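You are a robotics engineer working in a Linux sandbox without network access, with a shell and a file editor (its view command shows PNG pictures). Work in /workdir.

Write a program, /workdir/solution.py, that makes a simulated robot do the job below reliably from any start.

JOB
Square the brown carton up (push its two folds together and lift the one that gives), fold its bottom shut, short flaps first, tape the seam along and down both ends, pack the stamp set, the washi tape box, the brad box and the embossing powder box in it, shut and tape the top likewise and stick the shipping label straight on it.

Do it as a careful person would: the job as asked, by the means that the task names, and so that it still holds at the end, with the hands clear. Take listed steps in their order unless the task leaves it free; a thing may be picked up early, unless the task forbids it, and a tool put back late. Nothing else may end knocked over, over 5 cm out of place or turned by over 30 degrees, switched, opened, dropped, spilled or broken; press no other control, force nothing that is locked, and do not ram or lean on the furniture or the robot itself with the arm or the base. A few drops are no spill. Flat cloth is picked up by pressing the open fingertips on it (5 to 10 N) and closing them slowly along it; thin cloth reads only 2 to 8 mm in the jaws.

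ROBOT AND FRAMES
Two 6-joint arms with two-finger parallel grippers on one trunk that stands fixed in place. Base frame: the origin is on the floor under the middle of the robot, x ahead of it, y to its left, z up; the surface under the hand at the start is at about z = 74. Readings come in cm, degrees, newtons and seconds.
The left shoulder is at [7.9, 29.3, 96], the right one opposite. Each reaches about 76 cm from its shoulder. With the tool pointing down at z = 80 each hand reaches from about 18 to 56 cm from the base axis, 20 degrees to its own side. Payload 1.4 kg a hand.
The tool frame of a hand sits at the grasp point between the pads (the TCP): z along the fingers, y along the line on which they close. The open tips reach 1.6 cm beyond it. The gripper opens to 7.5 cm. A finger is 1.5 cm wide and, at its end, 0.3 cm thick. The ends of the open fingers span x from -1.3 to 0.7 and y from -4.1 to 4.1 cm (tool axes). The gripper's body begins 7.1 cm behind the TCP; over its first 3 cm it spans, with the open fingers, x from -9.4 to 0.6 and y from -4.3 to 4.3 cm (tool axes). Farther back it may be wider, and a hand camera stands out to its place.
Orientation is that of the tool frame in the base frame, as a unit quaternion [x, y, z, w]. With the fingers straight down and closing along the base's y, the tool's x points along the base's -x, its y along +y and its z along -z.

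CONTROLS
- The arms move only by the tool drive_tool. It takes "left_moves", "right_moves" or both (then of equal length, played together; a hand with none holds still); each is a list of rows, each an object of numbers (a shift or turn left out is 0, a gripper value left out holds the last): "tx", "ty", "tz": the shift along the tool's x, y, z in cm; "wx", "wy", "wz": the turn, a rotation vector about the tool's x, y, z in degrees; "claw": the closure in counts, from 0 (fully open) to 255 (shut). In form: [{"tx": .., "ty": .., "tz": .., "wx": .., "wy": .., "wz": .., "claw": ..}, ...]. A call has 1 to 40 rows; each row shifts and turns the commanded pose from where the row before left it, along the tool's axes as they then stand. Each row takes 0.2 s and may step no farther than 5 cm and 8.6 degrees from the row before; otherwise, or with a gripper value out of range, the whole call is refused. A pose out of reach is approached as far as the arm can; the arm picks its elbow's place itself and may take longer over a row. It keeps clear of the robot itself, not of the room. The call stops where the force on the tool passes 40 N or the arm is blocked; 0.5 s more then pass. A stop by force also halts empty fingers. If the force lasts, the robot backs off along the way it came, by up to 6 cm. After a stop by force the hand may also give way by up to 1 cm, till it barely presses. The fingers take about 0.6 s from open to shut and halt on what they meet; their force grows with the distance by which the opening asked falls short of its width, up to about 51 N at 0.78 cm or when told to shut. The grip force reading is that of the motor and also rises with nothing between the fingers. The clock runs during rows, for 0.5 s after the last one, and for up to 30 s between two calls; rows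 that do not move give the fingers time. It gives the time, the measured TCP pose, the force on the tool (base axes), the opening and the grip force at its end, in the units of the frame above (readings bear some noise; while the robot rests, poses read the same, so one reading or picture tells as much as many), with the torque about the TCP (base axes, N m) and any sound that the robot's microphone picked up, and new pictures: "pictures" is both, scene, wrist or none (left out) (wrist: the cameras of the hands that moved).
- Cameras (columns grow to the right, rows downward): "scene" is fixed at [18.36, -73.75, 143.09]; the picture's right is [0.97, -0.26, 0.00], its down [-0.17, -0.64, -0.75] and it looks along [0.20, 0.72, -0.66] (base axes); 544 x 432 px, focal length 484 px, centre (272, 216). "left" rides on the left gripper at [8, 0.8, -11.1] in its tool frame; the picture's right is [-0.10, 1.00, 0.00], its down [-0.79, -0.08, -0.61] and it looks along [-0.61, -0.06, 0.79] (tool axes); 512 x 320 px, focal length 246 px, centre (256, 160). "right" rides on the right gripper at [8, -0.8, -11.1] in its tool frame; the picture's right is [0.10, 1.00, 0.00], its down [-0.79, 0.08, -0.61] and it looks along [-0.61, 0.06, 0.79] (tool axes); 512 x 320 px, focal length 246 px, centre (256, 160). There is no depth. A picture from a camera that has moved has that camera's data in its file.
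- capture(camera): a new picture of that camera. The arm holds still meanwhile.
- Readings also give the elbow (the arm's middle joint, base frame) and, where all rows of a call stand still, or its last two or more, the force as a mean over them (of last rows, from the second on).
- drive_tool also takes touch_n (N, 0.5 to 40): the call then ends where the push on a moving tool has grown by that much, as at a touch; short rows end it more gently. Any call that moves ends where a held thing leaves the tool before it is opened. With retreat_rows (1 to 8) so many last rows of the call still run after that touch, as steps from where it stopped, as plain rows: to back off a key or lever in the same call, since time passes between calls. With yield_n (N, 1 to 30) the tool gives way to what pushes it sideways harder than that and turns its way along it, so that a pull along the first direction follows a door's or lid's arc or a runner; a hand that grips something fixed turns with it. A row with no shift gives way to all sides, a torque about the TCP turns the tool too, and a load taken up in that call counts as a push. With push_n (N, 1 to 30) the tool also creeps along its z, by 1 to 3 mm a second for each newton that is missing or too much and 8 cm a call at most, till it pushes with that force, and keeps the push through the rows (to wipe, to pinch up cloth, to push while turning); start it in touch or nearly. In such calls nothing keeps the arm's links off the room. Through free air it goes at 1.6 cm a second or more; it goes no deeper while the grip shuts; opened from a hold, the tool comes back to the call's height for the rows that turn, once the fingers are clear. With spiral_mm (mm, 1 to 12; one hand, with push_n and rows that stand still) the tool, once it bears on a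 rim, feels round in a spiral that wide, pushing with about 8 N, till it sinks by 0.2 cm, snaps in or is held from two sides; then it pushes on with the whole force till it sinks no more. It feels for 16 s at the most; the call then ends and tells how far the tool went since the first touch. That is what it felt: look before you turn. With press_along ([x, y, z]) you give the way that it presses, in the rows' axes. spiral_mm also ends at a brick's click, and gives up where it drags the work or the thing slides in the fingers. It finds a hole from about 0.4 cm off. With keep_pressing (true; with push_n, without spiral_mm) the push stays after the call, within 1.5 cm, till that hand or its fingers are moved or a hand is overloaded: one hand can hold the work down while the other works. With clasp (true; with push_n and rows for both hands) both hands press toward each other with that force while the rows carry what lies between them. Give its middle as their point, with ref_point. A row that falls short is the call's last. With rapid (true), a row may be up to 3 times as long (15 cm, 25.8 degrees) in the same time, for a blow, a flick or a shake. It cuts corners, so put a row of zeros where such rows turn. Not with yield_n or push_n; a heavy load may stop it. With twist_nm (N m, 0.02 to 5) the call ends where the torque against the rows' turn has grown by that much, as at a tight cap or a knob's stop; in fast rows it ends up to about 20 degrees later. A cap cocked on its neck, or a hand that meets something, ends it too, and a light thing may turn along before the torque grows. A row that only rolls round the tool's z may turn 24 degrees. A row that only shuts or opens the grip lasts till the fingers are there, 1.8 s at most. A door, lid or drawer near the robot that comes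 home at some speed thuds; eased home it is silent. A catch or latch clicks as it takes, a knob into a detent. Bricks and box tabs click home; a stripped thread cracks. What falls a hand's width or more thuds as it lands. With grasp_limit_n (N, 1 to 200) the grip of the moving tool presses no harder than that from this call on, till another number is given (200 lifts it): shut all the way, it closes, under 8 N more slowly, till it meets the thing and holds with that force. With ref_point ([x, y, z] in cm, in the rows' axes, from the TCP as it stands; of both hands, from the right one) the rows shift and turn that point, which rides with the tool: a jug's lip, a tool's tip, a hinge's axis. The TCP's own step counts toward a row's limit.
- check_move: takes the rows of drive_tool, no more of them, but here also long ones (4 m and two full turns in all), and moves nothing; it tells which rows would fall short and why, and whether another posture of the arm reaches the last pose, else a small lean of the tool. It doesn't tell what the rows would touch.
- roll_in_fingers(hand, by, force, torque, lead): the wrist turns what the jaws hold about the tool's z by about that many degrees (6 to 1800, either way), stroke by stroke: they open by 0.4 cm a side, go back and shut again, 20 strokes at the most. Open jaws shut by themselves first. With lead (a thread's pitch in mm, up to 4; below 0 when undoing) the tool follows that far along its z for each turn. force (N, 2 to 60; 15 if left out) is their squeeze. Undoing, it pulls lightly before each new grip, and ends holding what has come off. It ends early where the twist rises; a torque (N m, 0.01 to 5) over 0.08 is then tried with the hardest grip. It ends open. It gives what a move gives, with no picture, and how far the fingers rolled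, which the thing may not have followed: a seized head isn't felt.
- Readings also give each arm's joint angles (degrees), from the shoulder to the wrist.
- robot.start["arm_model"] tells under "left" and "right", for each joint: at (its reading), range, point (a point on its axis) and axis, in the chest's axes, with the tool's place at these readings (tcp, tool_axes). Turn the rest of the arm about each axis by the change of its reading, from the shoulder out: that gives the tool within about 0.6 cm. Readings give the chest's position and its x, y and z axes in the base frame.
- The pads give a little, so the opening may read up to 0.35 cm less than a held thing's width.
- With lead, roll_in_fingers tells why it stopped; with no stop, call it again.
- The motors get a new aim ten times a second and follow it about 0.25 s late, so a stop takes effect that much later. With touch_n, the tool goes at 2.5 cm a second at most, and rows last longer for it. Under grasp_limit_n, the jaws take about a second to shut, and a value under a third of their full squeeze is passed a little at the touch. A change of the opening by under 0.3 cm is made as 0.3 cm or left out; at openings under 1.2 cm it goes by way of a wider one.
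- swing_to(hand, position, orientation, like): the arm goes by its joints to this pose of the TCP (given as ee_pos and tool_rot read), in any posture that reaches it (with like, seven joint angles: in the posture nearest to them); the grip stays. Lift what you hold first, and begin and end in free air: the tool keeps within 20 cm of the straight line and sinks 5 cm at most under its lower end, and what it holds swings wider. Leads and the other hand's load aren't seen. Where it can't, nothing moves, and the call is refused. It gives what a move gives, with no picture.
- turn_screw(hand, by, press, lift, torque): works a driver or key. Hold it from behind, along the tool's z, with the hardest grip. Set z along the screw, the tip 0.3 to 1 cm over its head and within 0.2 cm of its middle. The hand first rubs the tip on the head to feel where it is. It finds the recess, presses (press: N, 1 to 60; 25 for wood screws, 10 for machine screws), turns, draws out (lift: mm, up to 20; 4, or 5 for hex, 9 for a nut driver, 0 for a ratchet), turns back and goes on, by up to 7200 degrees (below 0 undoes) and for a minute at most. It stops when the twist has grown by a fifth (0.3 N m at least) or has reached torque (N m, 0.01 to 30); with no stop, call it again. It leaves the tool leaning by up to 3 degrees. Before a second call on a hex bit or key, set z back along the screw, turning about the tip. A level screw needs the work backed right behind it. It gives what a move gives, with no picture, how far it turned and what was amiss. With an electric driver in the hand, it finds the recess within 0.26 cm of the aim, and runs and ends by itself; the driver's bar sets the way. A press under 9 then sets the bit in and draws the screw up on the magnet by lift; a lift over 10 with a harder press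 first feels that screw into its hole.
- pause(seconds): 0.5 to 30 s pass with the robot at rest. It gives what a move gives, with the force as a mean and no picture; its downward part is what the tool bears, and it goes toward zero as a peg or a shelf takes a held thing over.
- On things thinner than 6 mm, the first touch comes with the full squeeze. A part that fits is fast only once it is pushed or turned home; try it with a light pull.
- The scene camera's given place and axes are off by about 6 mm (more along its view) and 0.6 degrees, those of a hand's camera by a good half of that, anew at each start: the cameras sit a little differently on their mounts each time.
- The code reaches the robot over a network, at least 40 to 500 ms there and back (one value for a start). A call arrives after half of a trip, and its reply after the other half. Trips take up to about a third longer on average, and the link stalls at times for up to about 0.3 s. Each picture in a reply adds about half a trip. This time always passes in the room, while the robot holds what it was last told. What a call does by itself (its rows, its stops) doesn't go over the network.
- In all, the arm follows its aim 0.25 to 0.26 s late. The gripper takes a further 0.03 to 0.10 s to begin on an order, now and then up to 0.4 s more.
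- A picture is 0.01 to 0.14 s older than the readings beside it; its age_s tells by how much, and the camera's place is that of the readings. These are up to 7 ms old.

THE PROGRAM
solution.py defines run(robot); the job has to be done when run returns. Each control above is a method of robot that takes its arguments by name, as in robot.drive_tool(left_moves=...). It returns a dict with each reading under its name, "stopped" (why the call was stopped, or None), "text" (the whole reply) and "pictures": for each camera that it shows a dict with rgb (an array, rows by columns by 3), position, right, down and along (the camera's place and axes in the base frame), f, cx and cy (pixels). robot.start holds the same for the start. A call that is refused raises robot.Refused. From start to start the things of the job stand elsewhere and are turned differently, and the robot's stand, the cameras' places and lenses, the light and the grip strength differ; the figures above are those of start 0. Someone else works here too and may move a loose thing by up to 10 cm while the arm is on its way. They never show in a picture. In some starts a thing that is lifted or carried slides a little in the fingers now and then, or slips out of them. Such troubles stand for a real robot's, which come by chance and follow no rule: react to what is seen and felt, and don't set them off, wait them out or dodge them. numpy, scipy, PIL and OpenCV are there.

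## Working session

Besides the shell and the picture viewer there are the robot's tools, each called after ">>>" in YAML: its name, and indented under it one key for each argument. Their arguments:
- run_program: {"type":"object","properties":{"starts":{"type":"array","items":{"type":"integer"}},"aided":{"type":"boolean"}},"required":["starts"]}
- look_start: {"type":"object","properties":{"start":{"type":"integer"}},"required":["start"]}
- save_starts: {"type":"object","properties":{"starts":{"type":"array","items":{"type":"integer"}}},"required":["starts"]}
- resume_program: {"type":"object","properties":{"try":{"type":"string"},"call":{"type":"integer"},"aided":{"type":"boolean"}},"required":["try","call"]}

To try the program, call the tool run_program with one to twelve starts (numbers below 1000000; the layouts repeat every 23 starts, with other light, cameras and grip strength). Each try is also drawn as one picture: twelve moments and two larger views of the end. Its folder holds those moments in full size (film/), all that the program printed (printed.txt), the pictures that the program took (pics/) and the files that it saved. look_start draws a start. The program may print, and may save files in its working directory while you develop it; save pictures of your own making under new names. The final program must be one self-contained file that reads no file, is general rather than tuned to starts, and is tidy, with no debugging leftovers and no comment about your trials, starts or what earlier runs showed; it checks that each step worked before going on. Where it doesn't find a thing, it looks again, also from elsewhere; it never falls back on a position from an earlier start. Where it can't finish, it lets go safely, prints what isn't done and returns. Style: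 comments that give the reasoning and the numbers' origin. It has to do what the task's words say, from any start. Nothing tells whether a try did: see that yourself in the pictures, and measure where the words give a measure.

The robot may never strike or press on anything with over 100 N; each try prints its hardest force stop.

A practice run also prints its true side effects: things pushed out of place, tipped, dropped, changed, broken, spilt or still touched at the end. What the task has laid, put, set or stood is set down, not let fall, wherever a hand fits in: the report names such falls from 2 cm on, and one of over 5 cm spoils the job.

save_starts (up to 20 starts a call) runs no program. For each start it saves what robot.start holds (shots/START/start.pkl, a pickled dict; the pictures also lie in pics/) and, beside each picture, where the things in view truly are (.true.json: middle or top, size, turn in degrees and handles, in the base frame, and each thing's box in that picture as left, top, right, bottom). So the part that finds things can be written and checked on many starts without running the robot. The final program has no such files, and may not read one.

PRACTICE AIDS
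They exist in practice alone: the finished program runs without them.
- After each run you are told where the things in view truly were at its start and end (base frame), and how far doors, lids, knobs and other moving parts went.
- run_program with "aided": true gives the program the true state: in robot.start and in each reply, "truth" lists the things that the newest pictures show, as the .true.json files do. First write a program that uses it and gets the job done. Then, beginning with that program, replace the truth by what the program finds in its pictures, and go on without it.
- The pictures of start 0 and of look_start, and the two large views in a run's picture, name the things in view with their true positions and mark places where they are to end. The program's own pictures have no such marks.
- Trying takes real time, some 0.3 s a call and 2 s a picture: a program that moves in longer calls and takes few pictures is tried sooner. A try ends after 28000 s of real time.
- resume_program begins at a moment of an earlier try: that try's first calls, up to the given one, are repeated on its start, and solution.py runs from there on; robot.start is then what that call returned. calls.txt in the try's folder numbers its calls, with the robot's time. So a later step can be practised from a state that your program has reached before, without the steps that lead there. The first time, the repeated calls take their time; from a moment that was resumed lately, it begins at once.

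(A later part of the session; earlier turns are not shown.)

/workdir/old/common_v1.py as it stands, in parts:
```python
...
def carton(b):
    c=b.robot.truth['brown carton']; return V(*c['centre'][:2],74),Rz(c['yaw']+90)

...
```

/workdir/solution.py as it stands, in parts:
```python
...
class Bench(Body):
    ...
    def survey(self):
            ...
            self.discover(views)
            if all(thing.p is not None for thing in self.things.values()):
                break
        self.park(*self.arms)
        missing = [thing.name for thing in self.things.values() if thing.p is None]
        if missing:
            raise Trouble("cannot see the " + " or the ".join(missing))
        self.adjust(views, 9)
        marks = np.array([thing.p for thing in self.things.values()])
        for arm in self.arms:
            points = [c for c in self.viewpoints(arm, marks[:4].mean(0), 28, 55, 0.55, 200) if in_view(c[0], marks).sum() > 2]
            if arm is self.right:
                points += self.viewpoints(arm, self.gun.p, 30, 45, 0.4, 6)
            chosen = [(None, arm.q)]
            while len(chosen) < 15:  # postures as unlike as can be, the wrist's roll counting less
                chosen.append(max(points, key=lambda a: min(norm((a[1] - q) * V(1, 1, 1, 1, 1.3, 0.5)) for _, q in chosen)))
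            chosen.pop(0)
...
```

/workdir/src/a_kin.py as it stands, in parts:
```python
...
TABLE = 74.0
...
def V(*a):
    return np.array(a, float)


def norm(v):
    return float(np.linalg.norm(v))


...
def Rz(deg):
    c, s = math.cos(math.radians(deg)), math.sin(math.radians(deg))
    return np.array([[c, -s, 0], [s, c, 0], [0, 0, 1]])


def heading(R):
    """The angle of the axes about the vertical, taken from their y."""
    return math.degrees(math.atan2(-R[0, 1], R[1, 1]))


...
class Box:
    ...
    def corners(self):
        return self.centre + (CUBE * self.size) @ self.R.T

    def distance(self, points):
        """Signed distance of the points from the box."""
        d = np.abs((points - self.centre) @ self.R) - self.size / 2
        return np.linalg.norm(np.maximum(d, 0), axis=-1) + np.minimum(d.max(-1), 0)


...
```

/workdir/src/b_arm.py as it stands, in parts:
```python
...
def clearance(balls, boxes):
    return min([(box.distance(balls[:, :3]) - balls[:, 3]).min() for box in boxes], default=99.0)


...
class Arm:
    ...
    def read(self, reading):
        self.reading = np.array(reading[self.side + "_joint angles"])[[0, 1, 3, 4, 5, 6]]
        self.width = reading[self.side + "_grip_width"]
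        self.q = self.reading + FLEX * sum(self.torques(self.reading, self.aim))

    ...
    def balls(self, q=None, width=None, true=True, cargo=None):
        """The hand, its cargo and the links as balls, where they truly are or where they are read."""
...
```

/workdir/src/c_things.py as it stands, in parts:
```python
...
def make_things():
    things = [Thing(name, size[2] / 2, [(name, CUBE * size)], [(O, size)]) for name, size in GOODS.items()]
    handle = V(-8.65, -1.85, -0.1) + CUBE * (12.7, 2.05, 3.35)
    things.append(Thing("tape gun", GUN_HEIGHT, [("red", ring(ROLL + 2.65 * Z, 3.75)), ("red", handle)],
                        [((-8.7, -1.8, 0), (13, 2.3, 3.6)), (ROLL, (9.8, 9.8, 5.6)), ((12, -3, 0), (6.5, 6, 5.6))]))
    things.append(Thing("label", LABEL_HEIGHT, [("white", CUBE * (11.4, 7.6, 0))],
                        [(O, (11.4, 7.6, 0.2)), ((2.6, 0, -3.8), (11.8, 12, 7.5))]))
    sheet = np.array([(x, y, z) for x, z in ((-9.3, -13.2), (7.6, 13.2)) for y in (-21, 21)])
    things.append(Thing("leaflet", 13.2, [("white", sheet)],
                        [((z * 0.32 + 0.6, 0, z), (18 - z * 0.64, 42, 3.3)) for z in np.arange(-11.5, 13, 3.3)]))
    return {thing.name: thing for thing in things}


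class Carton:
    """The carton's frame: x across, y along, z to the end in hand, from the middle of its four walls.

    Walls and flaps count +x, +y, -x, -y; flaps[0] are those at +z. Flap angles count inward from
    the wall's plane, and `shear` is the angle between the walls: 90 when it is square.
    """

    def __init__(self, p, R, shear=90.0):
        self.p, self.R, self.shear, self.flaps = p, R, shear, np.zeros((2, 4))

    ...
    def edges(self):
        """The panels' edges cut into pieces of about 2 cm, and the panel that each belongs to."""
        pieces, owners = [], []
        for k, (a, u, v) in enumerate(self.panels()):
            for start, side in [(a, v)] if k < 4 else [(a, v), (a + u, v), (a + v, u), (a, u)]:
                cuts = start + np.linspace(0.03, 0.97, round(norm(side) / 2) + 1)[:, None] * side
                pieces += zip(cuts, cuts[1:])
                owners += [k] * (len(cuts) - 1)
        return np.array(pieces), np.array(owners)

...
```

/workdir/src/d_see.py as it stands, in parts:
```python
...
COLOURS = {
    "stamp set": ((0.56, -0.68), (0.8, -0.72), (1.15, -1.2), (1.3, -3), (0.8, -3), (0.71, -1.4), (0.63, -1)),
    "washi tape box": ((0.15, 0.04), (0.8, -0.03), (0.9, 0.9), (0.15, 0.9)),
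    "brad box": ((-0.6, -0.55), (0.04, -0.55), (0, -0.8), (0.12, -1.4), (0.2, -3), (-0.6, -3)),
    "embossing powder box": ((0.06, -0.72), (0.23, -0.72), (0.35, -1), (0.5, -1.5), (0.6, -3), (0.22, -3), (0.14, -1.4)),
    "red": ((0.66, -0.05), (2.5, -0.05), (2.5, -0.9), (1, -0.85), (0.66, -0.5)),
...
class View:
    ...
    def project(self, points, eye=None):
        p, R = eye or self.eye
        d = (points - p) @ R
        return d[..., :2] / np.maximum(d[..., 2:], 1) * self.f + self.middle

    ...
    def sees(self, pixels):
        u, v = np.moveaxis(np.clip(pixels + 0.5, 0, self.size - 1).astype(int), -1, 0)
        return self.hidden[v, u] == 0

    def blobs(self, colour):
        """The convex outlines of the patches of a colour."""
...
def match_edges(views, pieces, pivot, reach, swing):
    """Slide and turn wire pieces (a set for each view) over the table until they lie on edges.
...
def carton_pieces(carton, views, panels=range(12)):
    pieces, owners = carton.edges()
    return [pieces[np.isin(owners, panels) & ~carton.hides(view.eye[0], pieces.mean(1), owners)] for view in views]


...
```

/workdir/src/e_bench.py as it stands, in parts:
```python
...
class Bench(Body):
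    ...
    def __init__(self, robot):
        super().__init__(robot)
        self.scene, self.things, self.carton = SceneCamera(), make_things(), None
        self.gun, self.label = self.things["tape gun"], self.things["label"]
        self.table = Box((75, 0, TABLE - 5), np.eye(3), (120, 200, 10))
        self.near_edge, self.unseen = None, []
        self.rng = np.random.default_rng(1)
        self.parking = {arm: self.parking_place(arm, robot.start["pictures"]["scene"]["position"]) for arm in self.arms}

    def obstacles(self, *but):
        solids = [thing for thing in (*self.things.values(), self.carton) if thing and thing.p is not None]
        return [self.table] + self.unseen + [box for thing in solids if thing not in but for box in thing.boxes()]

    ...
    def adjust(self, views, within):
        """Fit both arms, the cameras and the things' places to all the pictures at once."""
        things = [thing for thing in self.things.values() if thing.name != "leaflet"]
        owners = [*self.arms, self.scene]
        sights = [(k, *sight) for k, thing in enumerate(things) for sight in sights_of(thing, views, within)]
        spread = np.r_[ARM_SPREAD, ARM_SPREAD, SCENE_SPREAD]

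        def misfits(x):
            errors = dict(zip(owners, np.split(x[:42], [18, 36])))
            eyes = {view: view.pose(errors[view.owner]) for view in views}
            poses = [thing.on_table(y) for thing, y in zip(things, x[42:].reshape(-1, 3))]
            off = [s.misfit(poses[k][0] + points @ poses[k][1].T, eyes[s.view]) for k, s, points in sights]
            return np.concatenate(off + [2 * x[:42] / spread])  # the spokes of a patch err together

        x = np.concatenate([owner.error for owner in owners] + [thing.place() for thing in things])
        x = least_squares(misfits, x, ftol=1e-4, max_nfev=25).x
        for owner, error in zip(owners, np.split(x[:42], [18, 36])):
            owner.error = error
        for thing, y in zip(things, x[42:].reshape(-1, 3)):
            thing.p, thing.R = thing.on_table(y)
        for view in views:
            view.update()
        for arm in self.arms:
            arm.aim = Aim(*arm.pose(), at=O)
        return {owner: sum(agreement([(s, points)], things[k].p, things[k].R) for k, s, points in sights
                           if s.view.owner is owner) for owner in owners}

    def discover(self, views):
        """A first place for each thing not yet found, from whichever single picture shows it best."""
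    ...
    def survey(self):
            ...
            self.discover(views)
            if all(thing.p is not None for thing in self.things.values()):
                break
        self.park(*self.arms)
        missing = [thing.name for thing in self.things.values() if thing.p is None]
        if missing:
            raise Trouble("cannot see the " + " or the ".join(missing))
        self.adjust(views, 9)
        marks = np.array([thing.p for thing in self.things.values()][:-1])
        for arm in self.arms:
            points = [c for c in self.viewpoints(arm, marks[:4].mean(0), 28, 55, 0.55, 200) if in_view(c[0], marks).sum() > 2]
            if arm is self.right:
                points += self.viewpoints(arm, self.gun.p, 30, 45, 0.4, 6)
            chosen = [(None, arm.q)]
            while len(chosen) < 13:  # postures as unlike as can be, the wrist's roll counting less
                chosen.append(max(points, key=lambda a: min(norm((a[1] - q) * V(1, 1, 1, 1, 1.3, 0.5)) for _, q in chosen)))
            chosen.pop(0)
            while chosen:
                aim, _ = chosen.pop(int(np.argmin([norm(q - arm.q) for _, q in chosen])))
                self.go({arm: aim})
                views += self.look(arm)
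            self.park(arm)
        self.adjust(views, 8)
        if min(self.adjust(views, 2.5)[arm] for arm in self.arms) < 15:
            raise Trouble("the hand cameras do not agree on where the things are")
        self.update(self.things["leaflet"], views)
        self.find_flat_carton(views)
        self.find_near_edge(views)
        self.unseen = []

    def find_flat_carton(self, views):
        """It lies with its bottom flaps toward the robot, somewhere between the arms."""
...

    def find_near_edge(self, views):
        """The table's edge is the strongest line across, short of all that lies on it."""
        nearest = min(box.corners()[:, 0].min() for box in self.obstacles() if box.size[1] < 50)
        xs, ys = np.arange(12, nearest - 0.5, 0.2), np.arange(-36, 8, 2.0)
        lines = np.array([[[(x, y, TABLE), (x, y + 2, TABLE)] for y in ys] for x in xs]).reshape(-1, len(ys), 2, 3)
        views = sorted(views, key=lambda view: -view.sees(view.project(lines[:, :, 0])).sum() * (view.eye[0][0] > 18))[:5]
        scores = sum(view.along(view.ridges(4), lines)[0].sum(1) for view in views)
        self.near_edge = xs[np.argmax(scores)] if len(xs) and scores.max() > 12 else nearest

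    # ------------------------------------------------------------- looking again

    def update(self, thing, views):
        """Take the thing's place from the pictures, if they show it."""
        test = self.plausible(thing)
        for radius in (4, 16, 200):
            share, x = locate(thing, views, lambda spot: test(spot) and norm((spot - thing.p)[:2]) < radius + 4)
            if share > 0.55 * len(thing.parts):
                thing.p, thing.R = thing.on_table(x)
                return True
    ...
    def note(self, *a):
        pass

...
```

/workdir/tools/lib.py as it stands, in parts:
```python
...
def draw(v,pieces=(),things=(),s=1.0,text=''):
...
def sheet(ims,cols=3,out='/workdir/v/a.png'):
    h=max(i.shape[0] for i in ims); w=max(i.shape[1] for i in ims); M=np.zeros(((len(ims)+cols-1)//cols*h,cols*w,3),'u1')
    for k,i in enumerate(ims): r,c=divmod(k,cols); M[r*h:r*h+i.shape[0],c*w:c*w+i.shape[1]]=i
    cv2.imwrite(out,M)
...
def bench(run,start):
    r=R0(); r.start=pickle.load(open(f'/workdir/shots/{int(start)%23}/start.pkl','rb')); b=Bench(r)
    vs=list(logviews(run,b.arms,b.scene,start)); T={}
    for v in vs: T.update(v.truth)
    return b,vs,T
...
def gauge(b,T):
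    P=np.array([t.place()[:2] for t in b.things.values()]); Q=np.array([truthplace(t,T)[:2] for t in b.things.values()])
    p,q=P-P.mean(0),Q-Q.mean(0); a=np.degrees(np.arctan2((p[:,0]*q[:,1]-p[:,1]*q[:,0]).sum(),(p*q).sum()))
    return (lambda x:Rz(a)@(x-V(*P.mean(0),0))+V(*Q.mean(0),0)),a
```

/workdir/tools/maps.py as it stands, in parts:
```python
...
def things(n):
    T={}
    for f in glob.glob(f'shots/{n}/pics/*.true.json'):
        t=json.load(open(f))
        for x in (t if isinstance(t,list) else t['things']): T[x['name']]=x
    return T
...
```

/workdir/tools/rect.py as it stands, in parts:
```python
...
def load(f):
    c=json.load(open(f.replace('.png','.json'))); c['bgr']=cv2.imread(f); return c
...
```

```bash
cd /workdir; cat old/common_v1.py; cat exp/e15.py exp/e16.py
```

```text
CAL13 = dict(left=[-0.01, -0.3, 1.18, 4.31, -0.23, -1.44, 0.42, -1.06, 0.0, 2.13, -0.26, -0.65, 0.01, 0.31, -0.09, -0.12, 0.24, -0.33],
 right=[-0.67, 1.7, 0.36, -6.15, -0.88, 1.88, -0.19, -2.0, -0.01, -3.01, -0.25, -0.1, 0.25, -0.13, -0.06, -0.1, 0.18, 0.11])
def begin(spy):
    b = Body(spy)
    for a in b.arms: a.error = V(*CAL13[a.side]); a.rest()
    return b
def scene(b):
    T=b.robot.truth; B=[Box(T[n]['centre'],Rz(T[n]['yaw']),T[n]['size']) for n in ('stamp set','washi tape box','brad box','embossing powder box')]
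    g=V(*T['red tape gun']['centre']); G=Rz(T['red tape gun']['yaw'])
    B+=[Box(g+G@V(-9,-1.7,-.4),G,(12.6,2.4,3.2)),Box(g+G@V(3.8,.9,0),G,(9.6,9.6,5.6)),Box(g+G@V(12,-3,0),G,(6.5,6,5.6))]
    return B
def carton(b):
    c=b.robot.truth['brown carton']; return V(*c['centre'][:2],74),Rz(c['yaw']+90)

def square(b,tl=30,tr=25,over=124):
    L,R=b.arms
    b.travel({L:Aim(V(32,18,96),DOWN),R:Aim(V(34,-28,96),DOWN)}); snap(b,'right','left')
    C,G=carton(b); e,d=G[:,0],-G[:,1]; B=scene(b)
    def fold(th): return C+10*d+.35*Z+14*(cos(th)*d+sin(th)*Z)
    plans={}
    for a,P,tilt,h in ((L,C-10*d+.35*Z,tl,.35),(R,fold(2),tr,.84)):
        best=None
        for off in (0,1,-1,2,-2,3,-3):
            for pitch in (0,10,20,30):
                Rt=frame(-Z+a.sign*np.tan(np.radians(tilt))*d+np.tan(np.radians(pitch))*e,-e)
                w=max(0,h/abs(Rt[2,1])-.6); w=w if w>.25 else 0
                aim=Aim(P+off*e,Rt,V(-.3 if pitch==0 else .4,-a.sign*(w/2+.3),1.6))
                c=a.clearance(aim.moved(-a.sign*.7*d),B,w); m=a.margin(aim.moved(O,a.sign*15*d))
                sc=min(c,1.5)+min(m,10)/5-.05*abs(off)-pitch/100
                if best is None or sc>best[0]: best=(sc,aim,w,off,pitch,c,m)
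        plans[a]=best; print(a.side,np.round(best[2:],2))
    aL,aR=plans[L][1],plans[R][1]
    b.travel({L:aL.moved(-.7*d+8*Z),R:aR.moved(.7*d+8*Z)},claws={a:p[2]+.05*(p[2]>0) for a,p in plans.items()})
    b.move({L:aL.moved(-.7*d+Z),R:aR.moved(.7*d+Z)}); b.settle(L,R); tell(b)
    b.move({L:aL.moved(-.7*d,-4*Z),R:aR.moved(.7*d,-4*Z)},step=.5); tell(b); snap(b,'left','right')
    u=unit((aR.p-aL.p)*V(1,1,0))
    b.move({L:[aL.moved(O,F*u-4*Z) for F in (5,15)],R:[aR.moved(O,-F*u-3*Z) for F in (5,15)]},step=.4); tell(b); snap(b,'left','right')
    b.move({L:aL.moved(O,15*u-4*Z),R:aR.moved(fold(12)-fold(2),-15*u+1.3*Z)},step=.5); tell(b); angles(b,'right')
    if b.robot.truth['brown carton right wall']['now']<3: raise Trouble('flat')
    eL,eR=(aL.p-C)@e,(aR.p-C)@e
    b.sq=dict(C=C,G=G,aL=aL,aR=aR,eL=eL,eR=eR)
    go(b,*[pair(b,th,F,0,down=3) for th,F in ((20,12),(30,9),(45,6),(60,4))],pair(b,72,2,0,down=1.5),step=1.2)
    go(b,pair(b,80,1.5,.5,2),pair(b,88,1,1,2,12),step=1.2)
def pair(b,th,F,k=1,phi=0,lean=0,down=0):
    C,G,aL,aR,eL,eR=[b.sq[n] for n in 'C G aL aR eL eR'.split()]
    C1,G1=V(37,-14,74),np.eye(3)
    Gk=G@turn(k*rotvec(G.T@G1)); Ck=C+k*(C1-C); e,d=Gk[:,0],-Gk[:,1]
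    foot=Ck+10*d+.35*Z
    pl=foot+20*(-cos(phi)*d+sin(phi)*Z)+eL*e; pr=foot+14*(cos(th-phi)*d+sin(th-phi)*Z)+eR*e
    v=unit(pr-pl); T=Gk@G.T
    return Aim(pl,turn(-lean*e)@T@aL.R,aL.at,F*v*(V(1,1,0) if down else 1)-down*Z),Aim(pr,T@aR.R,aR.at,-F*v)
def go(b,*ps,**k):
    b.move({b.left:[p[0] for p in ps],b.right:[p[1] for p in ps]},**k); angles(b,'right')
def overbend(b,over=150):
    go(b,*[pair(b,t,1.5,1,2+.6*(t-88),12) for t in (100,112,124,136,over)],step=1.2); snap(b,'scene'); tell(b)
    go(b,*[pair(b,t,1,1,max(0,2+.6*(t-100)),12) for t in (136,124,112,100)],step=1.2)
    p=pair(b,84,0,1,0,12)
    go(b,pair(b,92,0,1,0,12),(p[0].moved(Y+.5*Z),p[1].moved(-Y+Z)),step=1)
def clamp(b,C,G,pitch,gap,F,w=None):
    L,R=b.arms
    return {a:Aim(C+G@V(0,a.sign*(10.35+gap),0),G@Ry(-pitch)@Rx(-a.sign*al)@Rz(-90)@DOWN,V(x,0,1.6),-a.sign*F*G[:,1]) for a,al,x in ((L,62,-1.1),(R,40,.6))}
TBL=Box(V(50,-20,69),np.eye(3),(120,150,10))
def hold(a,C,G,cfg,t=0,gap=0,F=0):
    s,al,p0,up=cfg
    return Aim(C+G@Ry(t)@V(0,0,up)+G@V(0,a.sign*(10.35+gap),0),G@Ry(t-p0)@Rx(-a.sign*al)@Rz(a.sign*90*s)@DOWN,V(.6,0,1.6) if s>0 else V(-1.1,0,1.6) if s<0 else V(0,-.3*a.sign,1.6),-a.sign*F*G[:,1])
def pickcfg(a,keys,B,p0min=55):
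    best=[]
    for s,als in ((0,(35,45)),):
        for al in als:
            for p0 in range(p0min,80,5):
                cfg=(s,al,p0,0); aims=[hold(a,C,G,cfg,t,gap) for C,G,t,gap in keys]
                m=min(a.margin(x) for x in aims)
                if m>0: c=min(a.clearance(x,B,0) for x in aims); best.append((min(m,12)/4+min(c,2.5),cfg,m,c))
    best=max(best); print(a.side,best); return best[1]
def turn90(b,C,G,C1,G1,sg=1,F=7):
    L,R=b.arms; B=scene(b)+[TBL]; zt=74+15.5
    keys=[(C,G,0,2.5),(C,G,0,0),(V(*C1[:2],zt),G1,sg*45,0),(C1,G1,sg*90,0),(C1,G1,sg*90,2.5)]
    cfg={a:pickcfg(a,keys,B) for a in b.arms}
    def H(C,G,t=0,gap=0,F=0): return {a:hold(a,C,G,cfg[a],sg*t,gap,F) for a in b.arms}
    b.travel(H(C+7*Z,G,0,4),claws={L:0,R:0})
    b.move(H(C,G,0,2)); b.settle(L,R); angles(b,'scene')
    b.move(H(C,G),step=.7); b.move(H(C,G,0,0,F),step=.5); tell(b); angles(b,'left','right')
    b.move(H(C+3*Z,G,0,0,F),step=1)
    for t in (15,45,70):
        k=min(1,t/45); b.move(H(V(*(C+k*(C1-C))[:2],zt),G@turn(k*rotvec(G.T@G1)),t,0,F),step=1.2,swing=4); angles(b,'scene')
    b.move(H(C1+1.5*Z,G1,90,0,F),step=1,swing=4); tell(b); angles(b,'scene')
    b.move(H(C1-.2*Z,G1,90,0,F),step=.5)
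    b.move(H(C1-.2*Z,G1,90,0,0),step=.7); b.move(H(C1,G1,90,2.5,0),step=.7); angles(b,'scene')
    b.move(H(C1+6*Z,G1,90,4,0))
def standing(b):
    T=b.robot.truth; l,r=[V(*T['brown carton %s wall'%s]['centre']) for s in SIDES]
    C=(l+r)/2+4.8*Z; u=unit((l-r)*V(1,1,0)); u=u*np.sign(u[1])
    return C,np.column_stack([np.cross(u,Z),u,Z])
def shorts(b,C,G,deep=4):
    def H(i,z,al): return {a:Aim(C+G@V(-3,a.sign*(10-i),z),G@Rx(-a.sign*al)@DOWN) for a in b.arms}
    def path(*ps): return {a:[H(*p)[a] for p in ps] for a in b.arms}
    b.travel(H(-3,5,30),claws={a:0 for a in b.arms}); b.settle(*b.arms)
    b.move(path((0,5,30),(2,4.5,25),(3.5,2.8,15),(4,.5,8)),step=1); angles(b,'scene')
    b.move(path((3.2,-2,3),(2.4,-deep,0)),step=1); tell(b); angles(b,'left','right')
    b.move(path((3.5,-1,3),(4,4,15),(0,8,30)),step=1.5); angles(b,'scene')
ROLLER=V(14.1,-4.8,0); GRIP=V(-5.8,-1.7,-.4); TG=Ry(-20)@np.diag([1.,-1,-1]); NOSE=TG.T@(ROLLER-GRIP)
def ori(psi,m=Y):
    gx=-Z*cos(psi)+m*sin(psi); gz=np.cross(Z,m); return np.column_stack([gx,np.cross(gz,gx),gz])
def gun(p,Gm,F=O): return Aim(p,Gm@TG,NOSE,F)
def apart(b,aims,w=(0,0)):
    (c,r),(d,s)=[a.balls(a.joints(aims[a])[0],k) for a,k in zip(b.arms,w)]
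    return (np.linalg.norm(c[:,None]-d[None],axis=2)-r[:,None]-s[None]).min()
def longs(b,C,G,F=9):
    L,R=b.arms
    def H(a,th,l,T=0,gap=0,y=0,N=0):
        n=G@V(a.sign*cos(th),0,sin(th)); u=G@V(-a.sign*sin(th),0,cos(th))
        return Aim(C+G@V(a.sign*7,a.sign*y,0)+l*u+(.35+gap)*n,G@Ry(-5 if a is L else -20)@Rx(-a.sign*40)@Rz(0 if a is L else 90)@DOWN,V(.6,0,1.6) if a is L else V(0,.3,1.6),push=-T*n-N*u)
    def polar(a):
        p=G.T@(a.point(a.aim.at)-C)*V(a.sign,1,1)-V(7,0,0); return np.degrees(np.arctan2(-p[0],p[2]))+3,np.hypot(p[0],p[2])
    b.travel({a:H(a,0,10,0,2.5,10) for a in b.arms})
    b.move({a:[H(a,0,9,0,2.5,4),H(a,0,6.2,0,2)] for a in b.arms}); b.settle(L,R)
    b.move({a:H(a,0,6.2) for a in b.arms},step=1)
    b.move({a:H(a,6,6.2,3.5) for a in b.arms},step=.7)
    th=6; T=5
    for k in range(16):
        b.move({a:H(a,min(90,th+10),5.8 if th<35 else 5.3,T,N=.7*cos(th)) for a in b.arms},step=.7)
        P=np.array([polar(a) for a in b.arms]); t=P[:,0].mean()
        print('T %.1f'%T,P.round(1).ravel(),end=' '); angles(b,'left')
        if t<th+5: T+=.7
        th=t
        if th>82: break
    b.move({a:H(a,90,4.8,7) for a in b.arms},step=.7); tell(b); angles(b,'scene')
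    def S(z,F=0): return Aim(C+G@V(0,6,.35+z),G@Rx(-40)@Rz(-90)@DOWN,V(.6,0,1.6),push=-F*Z)
    b.move({a:[H(a,90,4.8,3),H(a,70,5,2),H(a,45,5,0,1),H(a,20,8,0,0,7)] for a in b.arms},step=1); angles(b,'scene')
    b.travel({R:Aim(V(34,-34,96),DOWN)}); C,G=standing(b)
    b.move({L:S(6.5)},claws={L:7}); b.settle(L)
    b.move({L:[S(3,3),S(0,9),S(0,F+5)]},step=.8); b.grip({L:3.5}); tell(b,L); angles(b,'scene','left')
def takegun(b):
    L,R=b.arms; t=b.robot.truth['red tape gun']; g=V(*t['centre']); G=Rz(t['yaw'])
    a=Aim(g+G@GRIP,Rz(22)@G@TG,O); 
    b.travel({R:a.moved(9*Z)},claws={R:7.5}); b.settle(R); snap(b,'right')
    b.move({R:a},step=1.5); b.settle(R); b.grip({R:0}); tell(b,R); snap(b,'right')
    R.load=(4.5,TG.T@(V(2.5,0,0)-GRIP))
    b.move({R:a.moved(18*Z)}); snap(b,'right','scene')
def truenose(b):
    global NOSE
    R=b.right; t=b.robot.truth['red tape gun']; c=V(*t['centre']); p,Rt=R.pose(); gz=(Rt@TG.T)[:,2]
    h=unit(V(*t['handles'][0])-c); gz=unit(gz-(gz@h)*h); gx=turn(-(180+10.3)*gz)@h
    Gm=np.column_stack([gx,np.cross(gz,gx),gz]); n=Rt.T@(c+Gm@ROLLER-p)
    print('nose',n,'nominal',TG.T@(ROLLER-GRIP),'turn',rotvec((Rt@TG.T).T@Gm)); NOSE=n
def main(b):
    L,R=b.arms
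    C,G=standing(b); m=G[:,1]; truenose(b)
    def P(y,z,psi,F=O): return gun(C+G@V(0,y,z),ori(psi,m),F)
    w=-10.35-1.2
    b.move({R:P(w-2,-6,20)}); b.settle(R); snap(b,'scene'); truenose(b)
    b.move({R:P(w,-6,20)},step=.5); b.move({R:P(w,-6,20,4*m)},step=.5); tell(b); angles(b,'scene')
    b.robot.pause(seconds=1)
    b.move({R:P(w,-3,20,4*m+1*Z)},step=.5); tell(b); angles(b,'scene')
    b.move({R:P(w,0,20,3*m+1*Z)},step=.5); tell(b); angles(b,'scene','left')
    b.move({R:[P(w+.35,1.2,20,2*m-2*Z),P(w+1.2,1.55,20,m-4*Z),P(w+3,1.55,15,m-5*Z)]},step=.5); tell(b); angles(b,'scene','left')
    b.robot.mark('corner',b)
    b.move({R:P(w+8,1.55,5,m-5*Z)},step=.5); tell(b); angles(b,'scene','left','right')
    print(list(b.robot.truth))
    b.robot.mark('top',b)
def main(b):
    L,R=b.arms
    C,G=standing(b); m=G[:,1]; truenose(b)
    def P(y,z,psi,F=O): return gun(C+G@V(0,y,z),ori(psi,m),F)
    b.move({L:[L.aim.moved(),L.aim.moved(4*Z+3*Y)]},step=1); angles(b,'scene')
    b.travel({L:Aim(V(47,21,88),Rz(-20)@Rx(-48)@Rz(-70)@DOWN)}); snap(b,'left')
    w=10.35+1.2
    b.move({R:P(3,1.55,-10,m-5*Z)},step=.7,swing=3); tell(b,R); angles(b,'scene','left')
    b.move({R:P(9,1.55,-25,m-5*Z)},step=.7,swing=3); tell(b,R); angles(b,'scene','left')
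    b.robot.mark('end',b)
    b.move({R:[P(w-1.2,1.55,-28,m-4*Z),P(w-.35,1.2,-31,-3*Z),P(w,.2,-35,-Z)]},step=.5); tell(b,R); angles(b,'scene','left')
    b.move({R:P(w-.2,-3,-39,-Z)},step=.5); tell(b,R); angles(b,'left')
    b.move({R:P(w-.4,-6,-42,-Z)},step=.5); tell(b,R); angles(b,'scene','left')
    b.robot.mark('down',b)
    for psi in (-35,-25,-15):
        b.move({R:P(w,-6.3,psi,-Z)},step=.5,swing=3); tell(b,R); angles(b,'left')
    b.move({R:P(w+4,-6.3,-15)},step=.5,swing=3); tell(b,R); angles(b,'scene','left')
```

View /workdir/start0/pics/000_scene.png

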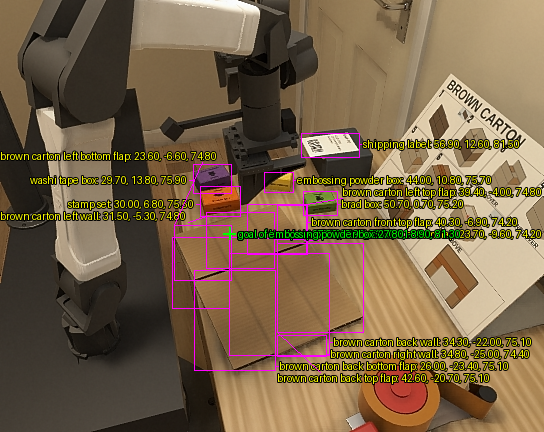

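```bash
cd /workdir && cat > /tmp/t1.py <<'E'
exec(open('/workdir/tools/lib.py').read())
for n in range(23):
    T={}
    for f in glob.glob(f'/workdir/shots/{n}/**/*.true.json',recursive=True):
        d=json.load(open(f)); d=d if isinstance(d,list) else d.get('things',d)
        for t in d: T[t['name']]=t
    names=[k for k in T if 'leaf' in k or 'instr' in k or 'sheet' in k]
    print(n,[(k,T[k].get('centre'),T[k].get('size'),T[k].get('yaw')) for k in names], T.get('red tape gun',{}).get('centre'))
b,vs,T=bench(63,2)
print([ (k,v) for k,v in T.items() if 'leaf' in k])
b.discover(vs[:8])
ims=[]
for v in vs:
    m=(v.colours==len(COLOURS))
    if m.sum()>6000:
        im=v.rgb[...,::-1].copy(); im[m]=im[m]//2+np.array([0,100,0],'u1')
        for h in v.blobs('white'): cv2.polylines(im,[h.astype('i4')],True,(0,0,255),1)
        ims.append(im)
print(len(ims)); sheet(ims[:9])
E
python /tmp/t1.py
```

```text
0 [] None
1 [] None
2 [('carton leaflet', [65.8, -18.4, 87.3], [42.0, 19.3, 26.5], -91.0)] [37.4, -46.9, 76.9]
3 [] [37.4, -41.9, 76.9]
4 [] None
5 [] [47.4, -56.9, 76.9]
6 [] None
7 [] None
8 [] None
9 [] None
10 [] None
11 [] [52.4, -51.9, 76.9]
12 [] None
13 [] None
14 [] [47.4, -56.8, 76.9]
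15 [] [52.4, -36.8, 76.9]
16 [] None
17 [] [52.4, -46.9, 76.9]
18 [] [47.4, -56.8, 76.9]
19 [] None
20 [] None
21 [] None
22 [] None
[('carton leaflet', {'name': 'carton leaflet', 'centre': [65.8, -18.4, 87.3], 'size': [42.0, 19.3, 26.5], 'yaw': -91.0, 'tilt': 0, 'foot_top_z': [74.0, 100.5]})]
30
```

View /workdir/v/a.png

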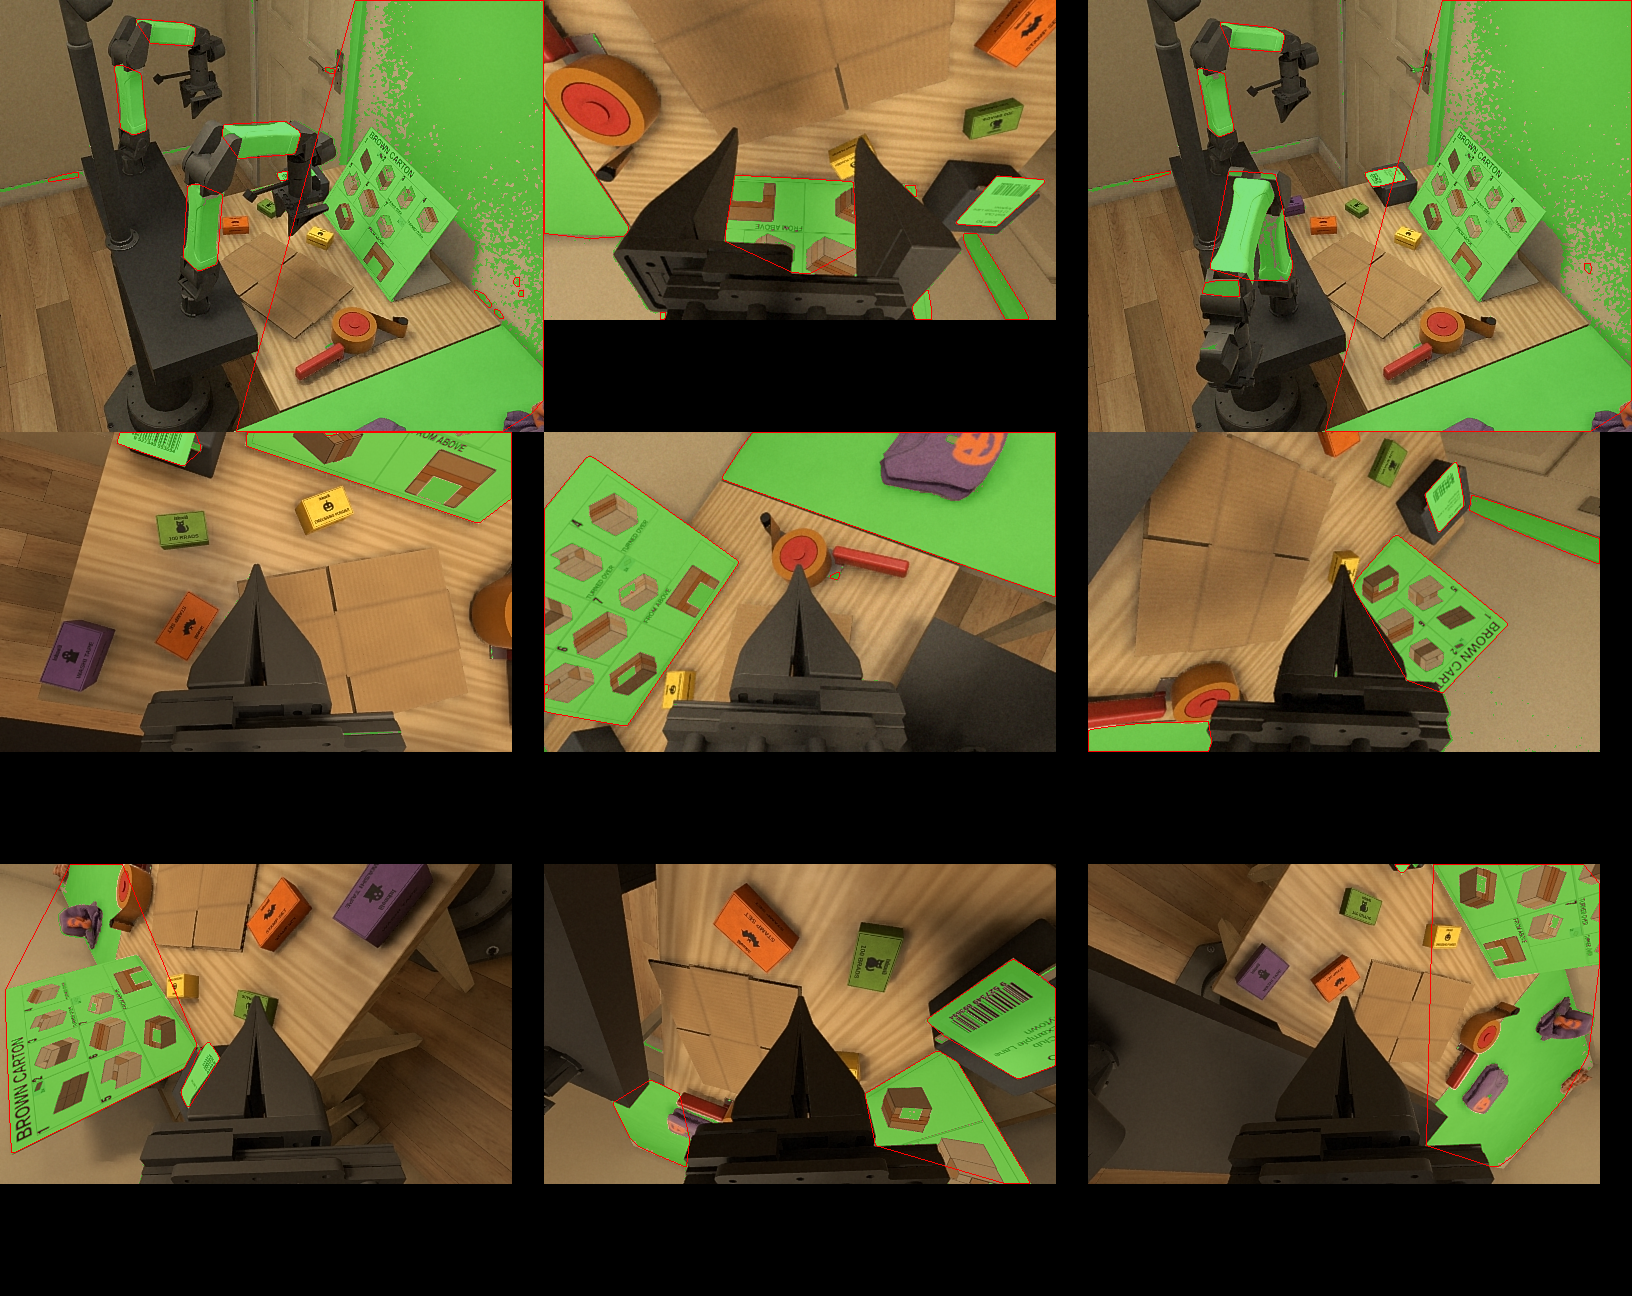

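```bash
cd /workdir && python - <<'E'
import re
s=open('src/c_things.py').read()
a=s.index('    sheet = np.array'); b=s.index('    return {thing.name')
s=s[:a]+s[b:]
s=s.replace('''class Carton:
''','''def cut_up(start, side):
    """A straight edge as pieces of about 2 cm."""
    cuts = start + np.linspace(0.03, 0.97, round(norm(side) / 2) + 1)[:, None] * side
    return list(zip(cuts, cuts[1:]))


class Carton:
''')
s=s.replace('''                cuts = start + np.linspace(0.03, 0.97, round(norm(side) / 2) + 1)[:, None] * side
                pieces += zip(cuts, cuts[1:])
                owners += [k] * (len(cuts) - 1)
''','''                pieces += cut_up(start, side)
                owners += [k] * (len(pieces) - len(owners))
''')
open('src/c_things.py','w').write(s)
s=open('src/e_bench.py').read()
s=s.replace('''[thing for thing in self.things.values() if thing.name != "leaflet"]''','list(self.things.values())')
s=s.replace('''for thing in self.things.values()][:-1])''','''for thing in self.things.values()])''')
s=s.replace('''        self.update(self.things["leaflet"], views)
''','')
s=s.replace('''        self.unseen = []

''','''        self.find_leaflet(views)

''')
s=s.replace('self.unseen','self.fixtures')
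s=s.replace('''    # ------------------------------------------------------------- looking again
''','''    def find_leaflet(self, views):
        """An A3 sheet leans on a stand behind the carton; if it is not made out, the far part stays taken."""
        foot, across, up = V(62, -18, TABLE), 42 * Y, V(LEAN, 0, 26.5)
        a = foot - across / 2
        pieces = np.array(cut_up(a, across) + cut_up(a + up, across) + cut_up(a, up) + cut_up(a + across, up))
        views = sorted(views, key=lambda view: -view.sees(view.project(pieces[:, 0])).sum())[:6]
        shift, angle, score, count = match_edges(views, [pieces] * len(views), foot, 20, 12)
        self.note("leaflet", foot + shift, angle, score / max(count, 40))
        self.fixtures = self.fixtures[:1]
        if score > 0.25 * max(count, 40):
            self.fixtures = [Box(foot + shift + Rz(angle) @ (share * up + 10 * X), Rz(angle), (21, 43, 3.4))
                             for share in np.linspace(0.06, 0.95, 8)]

    # ------------------------------------------------------------- looking again
''')
open('src/e_bench.py','w').write(s)
E
cat > /tmp/t.py <<'E'
exec(open('/workdir/tools/lib.py').read())
W=[]
for run,st in ((62,13),(63,2),(63,4),(63,17)):
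    b,vs,T=bench(run,st); b.discover(vs[:8]); t0=time.time(); b.note=lambda *a:print(*a)
    for w in (9,4,2.5): r=b.adjust(vs,w)
    g,a=gauge(b,T); print(time.time()-t0)
    b.find_flat_carton(vs); b.find_near_edge(vs); t=T['brown carton back wall']
    print(st,'carton',g(b.carton.p)-(V(*t['centre'])+7*b.carton.R[:,1]),heading(b.carton.R)+a,'edge',g(V(b.near_edge,-15,0))[0]-T['red tape gun']['centre'][0]+37.4,time.time()-t0, T.get('carton leaflet'))
    for LEAN in (12.5,14,15.5,17,18.5): b.find_leaflet(vs)
    print(time.time()-t0)
    W.append(draw(vs[3],carton_pieces(b.carton,[vs[3]])[0],b.things.values(),.75))
sheet(W,4)
E
python /tmp/t.py
```

```text
3.3916609287261963
13 carton [ 0.1  -0.1  -0.51] -1.8364439168393984 edge 15.908988858291309 16.91790771484375 None
leaflet [ 61.78 -13.29  74.  ] 0.7309504692705187 0.3544746853965467
leaflet [ 61.72 -13.2   74.  ] 0.6957683294994051 0.5173262032085562
leaflet [ 61.39 -13.12  74.  ] 0.3122498562986658 0.4904615384615384
leaflet [ 61.42 -13.4   74.  ] -1.472977699904277 0.41723583050241375
leaflet [ 61.77 -15.91  74.  ] 0.8497594077642636 0.36502194907813873
25.839890718460083
5.108119249343872
2 carton [ 0.28 -0.08 -0.51] 22.300018324205926 edge 13.39326565681332 19.88774847984314 {'name': 'carton leaflet', 'centre': [65.8, -18.4, 87.3], 'size': [42.0, 19.3, 26.5], 'yaw': -91.0, 'tilt': 0, 'foot_top_z': [74.0, 100.5]}
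leaflet [ 56.6  -18.06  74.  ] -1.0740371441269656 0.42669124629908944
leaflet [ 56.62 -18.16  74.  ] -0.886599143871838 0.5731617647058823
leaflet [ 56.46 -18.02  74.  ] -0.7096558098385807 0.5732600122201855
leaflet [ 54.6  -17.87  74.  ] -2.4933036127044623 0.3749724608944701
leaflet [ 53.51 -18.07  74.  ] -0.9505500263527539 0.32460894470147605
29.04157590866089
4.21254301071167
4 carton [-0.17 -0.33 -0.51] -3.070690054773899 edge 12.071527930119359 17.137815237045288 None
leaflet [ 76.15 -25.    74.  ] 0.8836449141777662 0.3706489919911627
leaflet [ 76.61 -25.57  74.  ] -1.073267379367593 0.47969782813975453
leaflet [ 75.53 -25.    74.  ] -1.4228118959119727 0.5331433998100664
leaflet [ 73.93 -23.47  74.  ] -2.857132450528447 0.4288252052957935
leaflet [ 76.26 -25.16  74.  ] -5.403898723658619 0.3678090366581416
26.636505126953125
4.593213796615601
17 carton [ 0.23 -0.28 -0.51] 9.452616555251778 edge 15.90377584226146 17.172600507736206 {'name': 'carton leaflet', 'centre': [81.2, -19.0, 87.3], 'size': [42.0, 19.3, 26.5], 'yaw': -89.0, 'tilt': 0, 'foot_top_z': [74.0, 100.5]}
leaflet [ 73.18 -19.58  74.  ] 1.8809528441843473 0.4199493280458251
leaflet [ 73.14 -19.12  74.  ] 1.3608904458448499 0.5758449248645328
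leaflet [ 72.79 -19.28  74.  ] 0.4891205891335987 0.5208535835986816
leaflet [ 71.29 -19.27  74.  ] 1.6365247857625518 0.3754956126096847
leaflet [ 73.16 -20.66  74.  ] 1.3630702171525633 0.30545514295103515
26.19933843612671
```

```bash
cd /workdir && python - <<'E'
s=open('src/e_bench.py').read()
a=s.index('    def find_near_edge'); b=s.index('    def find_leaflet')
s=s[:a]+s[b:]
s=s.replace('''        self.find_near_edge(views)
''','''        self.near_edge = min(box.corners()[:, 0].min() for box in self.obstacles()[3:])  # table is sure up to here
''').replace('V(LEAN, 0, 26.5)','V(14.6, 0, 26.5)').replace('20, 12)','20, 6)')
open('src/e_bench.py','w').write(s)
s=open('src/b_arm.py').read()
s=s.replace('''    return min([(box.distance(balls[:, :3]) - balls[:, 3]).min() for box in boxes], default=99.0)
''','''    if not len(boxes):
        return 99.0
    R, centre, size = (np.array([getattr(box, k) for box in boxes]) for k in ("R", "centre", "size"))
    d = np.abs((balls[:, :3] - centre[:, None]) @ R) - size[:, None] / 2
    outside = np.maximum(d, 0)
    deepest = np.maximum(np.maximum(d[..., 0], d[..., 1]), d[..., 2])
    return (np.sqrt(np.einsum("ijk,ijk->ij", outside, outside)) + np.minimum(deepest, 0) - balls[:, 3]).min()
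''')
open('src/b_arm.py','w').write(s)
E
ls shots/2 shots/2/*; ls tools; cat > /tmp/t1.py <<'E'
import glob,json
for n in range(23):
    T={}
    for f in glob.glob(f'/workdir/shots/{n}/**/*.true.json',recursive=True):
        d=json.load(open(f)); d=d if isinstance(d,list) else d.get('things',d)
        for t in d: T[t['name']]=t
    print(n,[k[:9] for k in ('stamp set','washi tape box','brad box','embossing powder box','shipping label','red tape gun','brown carton back wall','brown carton') if k not in T],[(k,T[k]['centre']) for k in T if not k.startswith(('brown','stamp','washi','brad','embo','goal','red'))])
E
python /tmp/t1.py
```

```text
shots/2/start.pkl

shots/2:
pics
start.pkl

shots/2/pics:
000_left.json
000_left.png
000_left.true.json
000_right.json
000_right.png
000_right.true.json
000_scene.json
000_scene.png
000_scene.true.json
build.py
cls.py
crop.py
dry.py
fitkin.py
last.sh
lib.py
maps.py
mont.py
out.sh
rect.py
stiff.py
truecam.py
0 ['red tape '] [('shipping label', [56.9, 12.6, 81.5])]
1 ['red tape '] [('shipping label', [51.1, 5.9, 81.5]), ('label feeder', [53.7, 5.8, 77.7])]
2 ['brown car'] [('shipping label', [53.1, 12.2, 81.5]), ('carton leaflet', [65.8, -18.4, 87.3])]
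3 [] [('shipping label', [51.9, 16.1, 81.5])]
4 ['red tape '] [('shipping label', [71.3, 7.1, 81.5])]
5 [] [('shipping label', [61.0, 1.2, 81.5])]
6 ['red tape '] [('shipping label', [57.8, 22.3, 81.5])]
7 ['red tape ', 'brown car'] [('shipping label', [61.0, 6.2, 81.5])]
8 ['red tape '] [('shipping label', [65.8, 2.5, 81.5])]
9 ['red tape '] [('shipping label', [66.5, 7.7, 81.5])]
10 ['red tape '] [('shipping label', [65.6, 17.2, 81.5])]
11 [] [('shipping label', [62.2, 6.6, 81.5])]
12 ['red tape ', 'brown car'] [('shipping label', [56.2, 6.6, 81.5])]
13 ['red tape '] [('shipping label', [56.2, 17.2, 81.5])]
14 [] [('shipping label', [61.0, 1.3, 81.5])]
15 [] [('shipping label', [66.0, 21.3, 81.5])]
16 ['red tape '] [('shipping label', [64.6, 6.6, 81.5])]
17 [] [('shipping label', [69.5, 12.0, 81.5])]
18 [] [('shipping label', [63.9, 2.0, 81.5])]
19 ['red tape ', 'brown car'] [('shipping label', [61.0, 6.2, 81.5])]
20 ['red tape '] [('shipping label', [63.6, 16.5, 81.5]), ('label feeder', [66.2, 16.5, 77.7])]
21 ['red tape '] [('shipping label', [69.9, 17.0, 81.5])]
22 ['red tape ', 'brown car'] [('shipping label', [66.0, 16.2, 81.5])]
```

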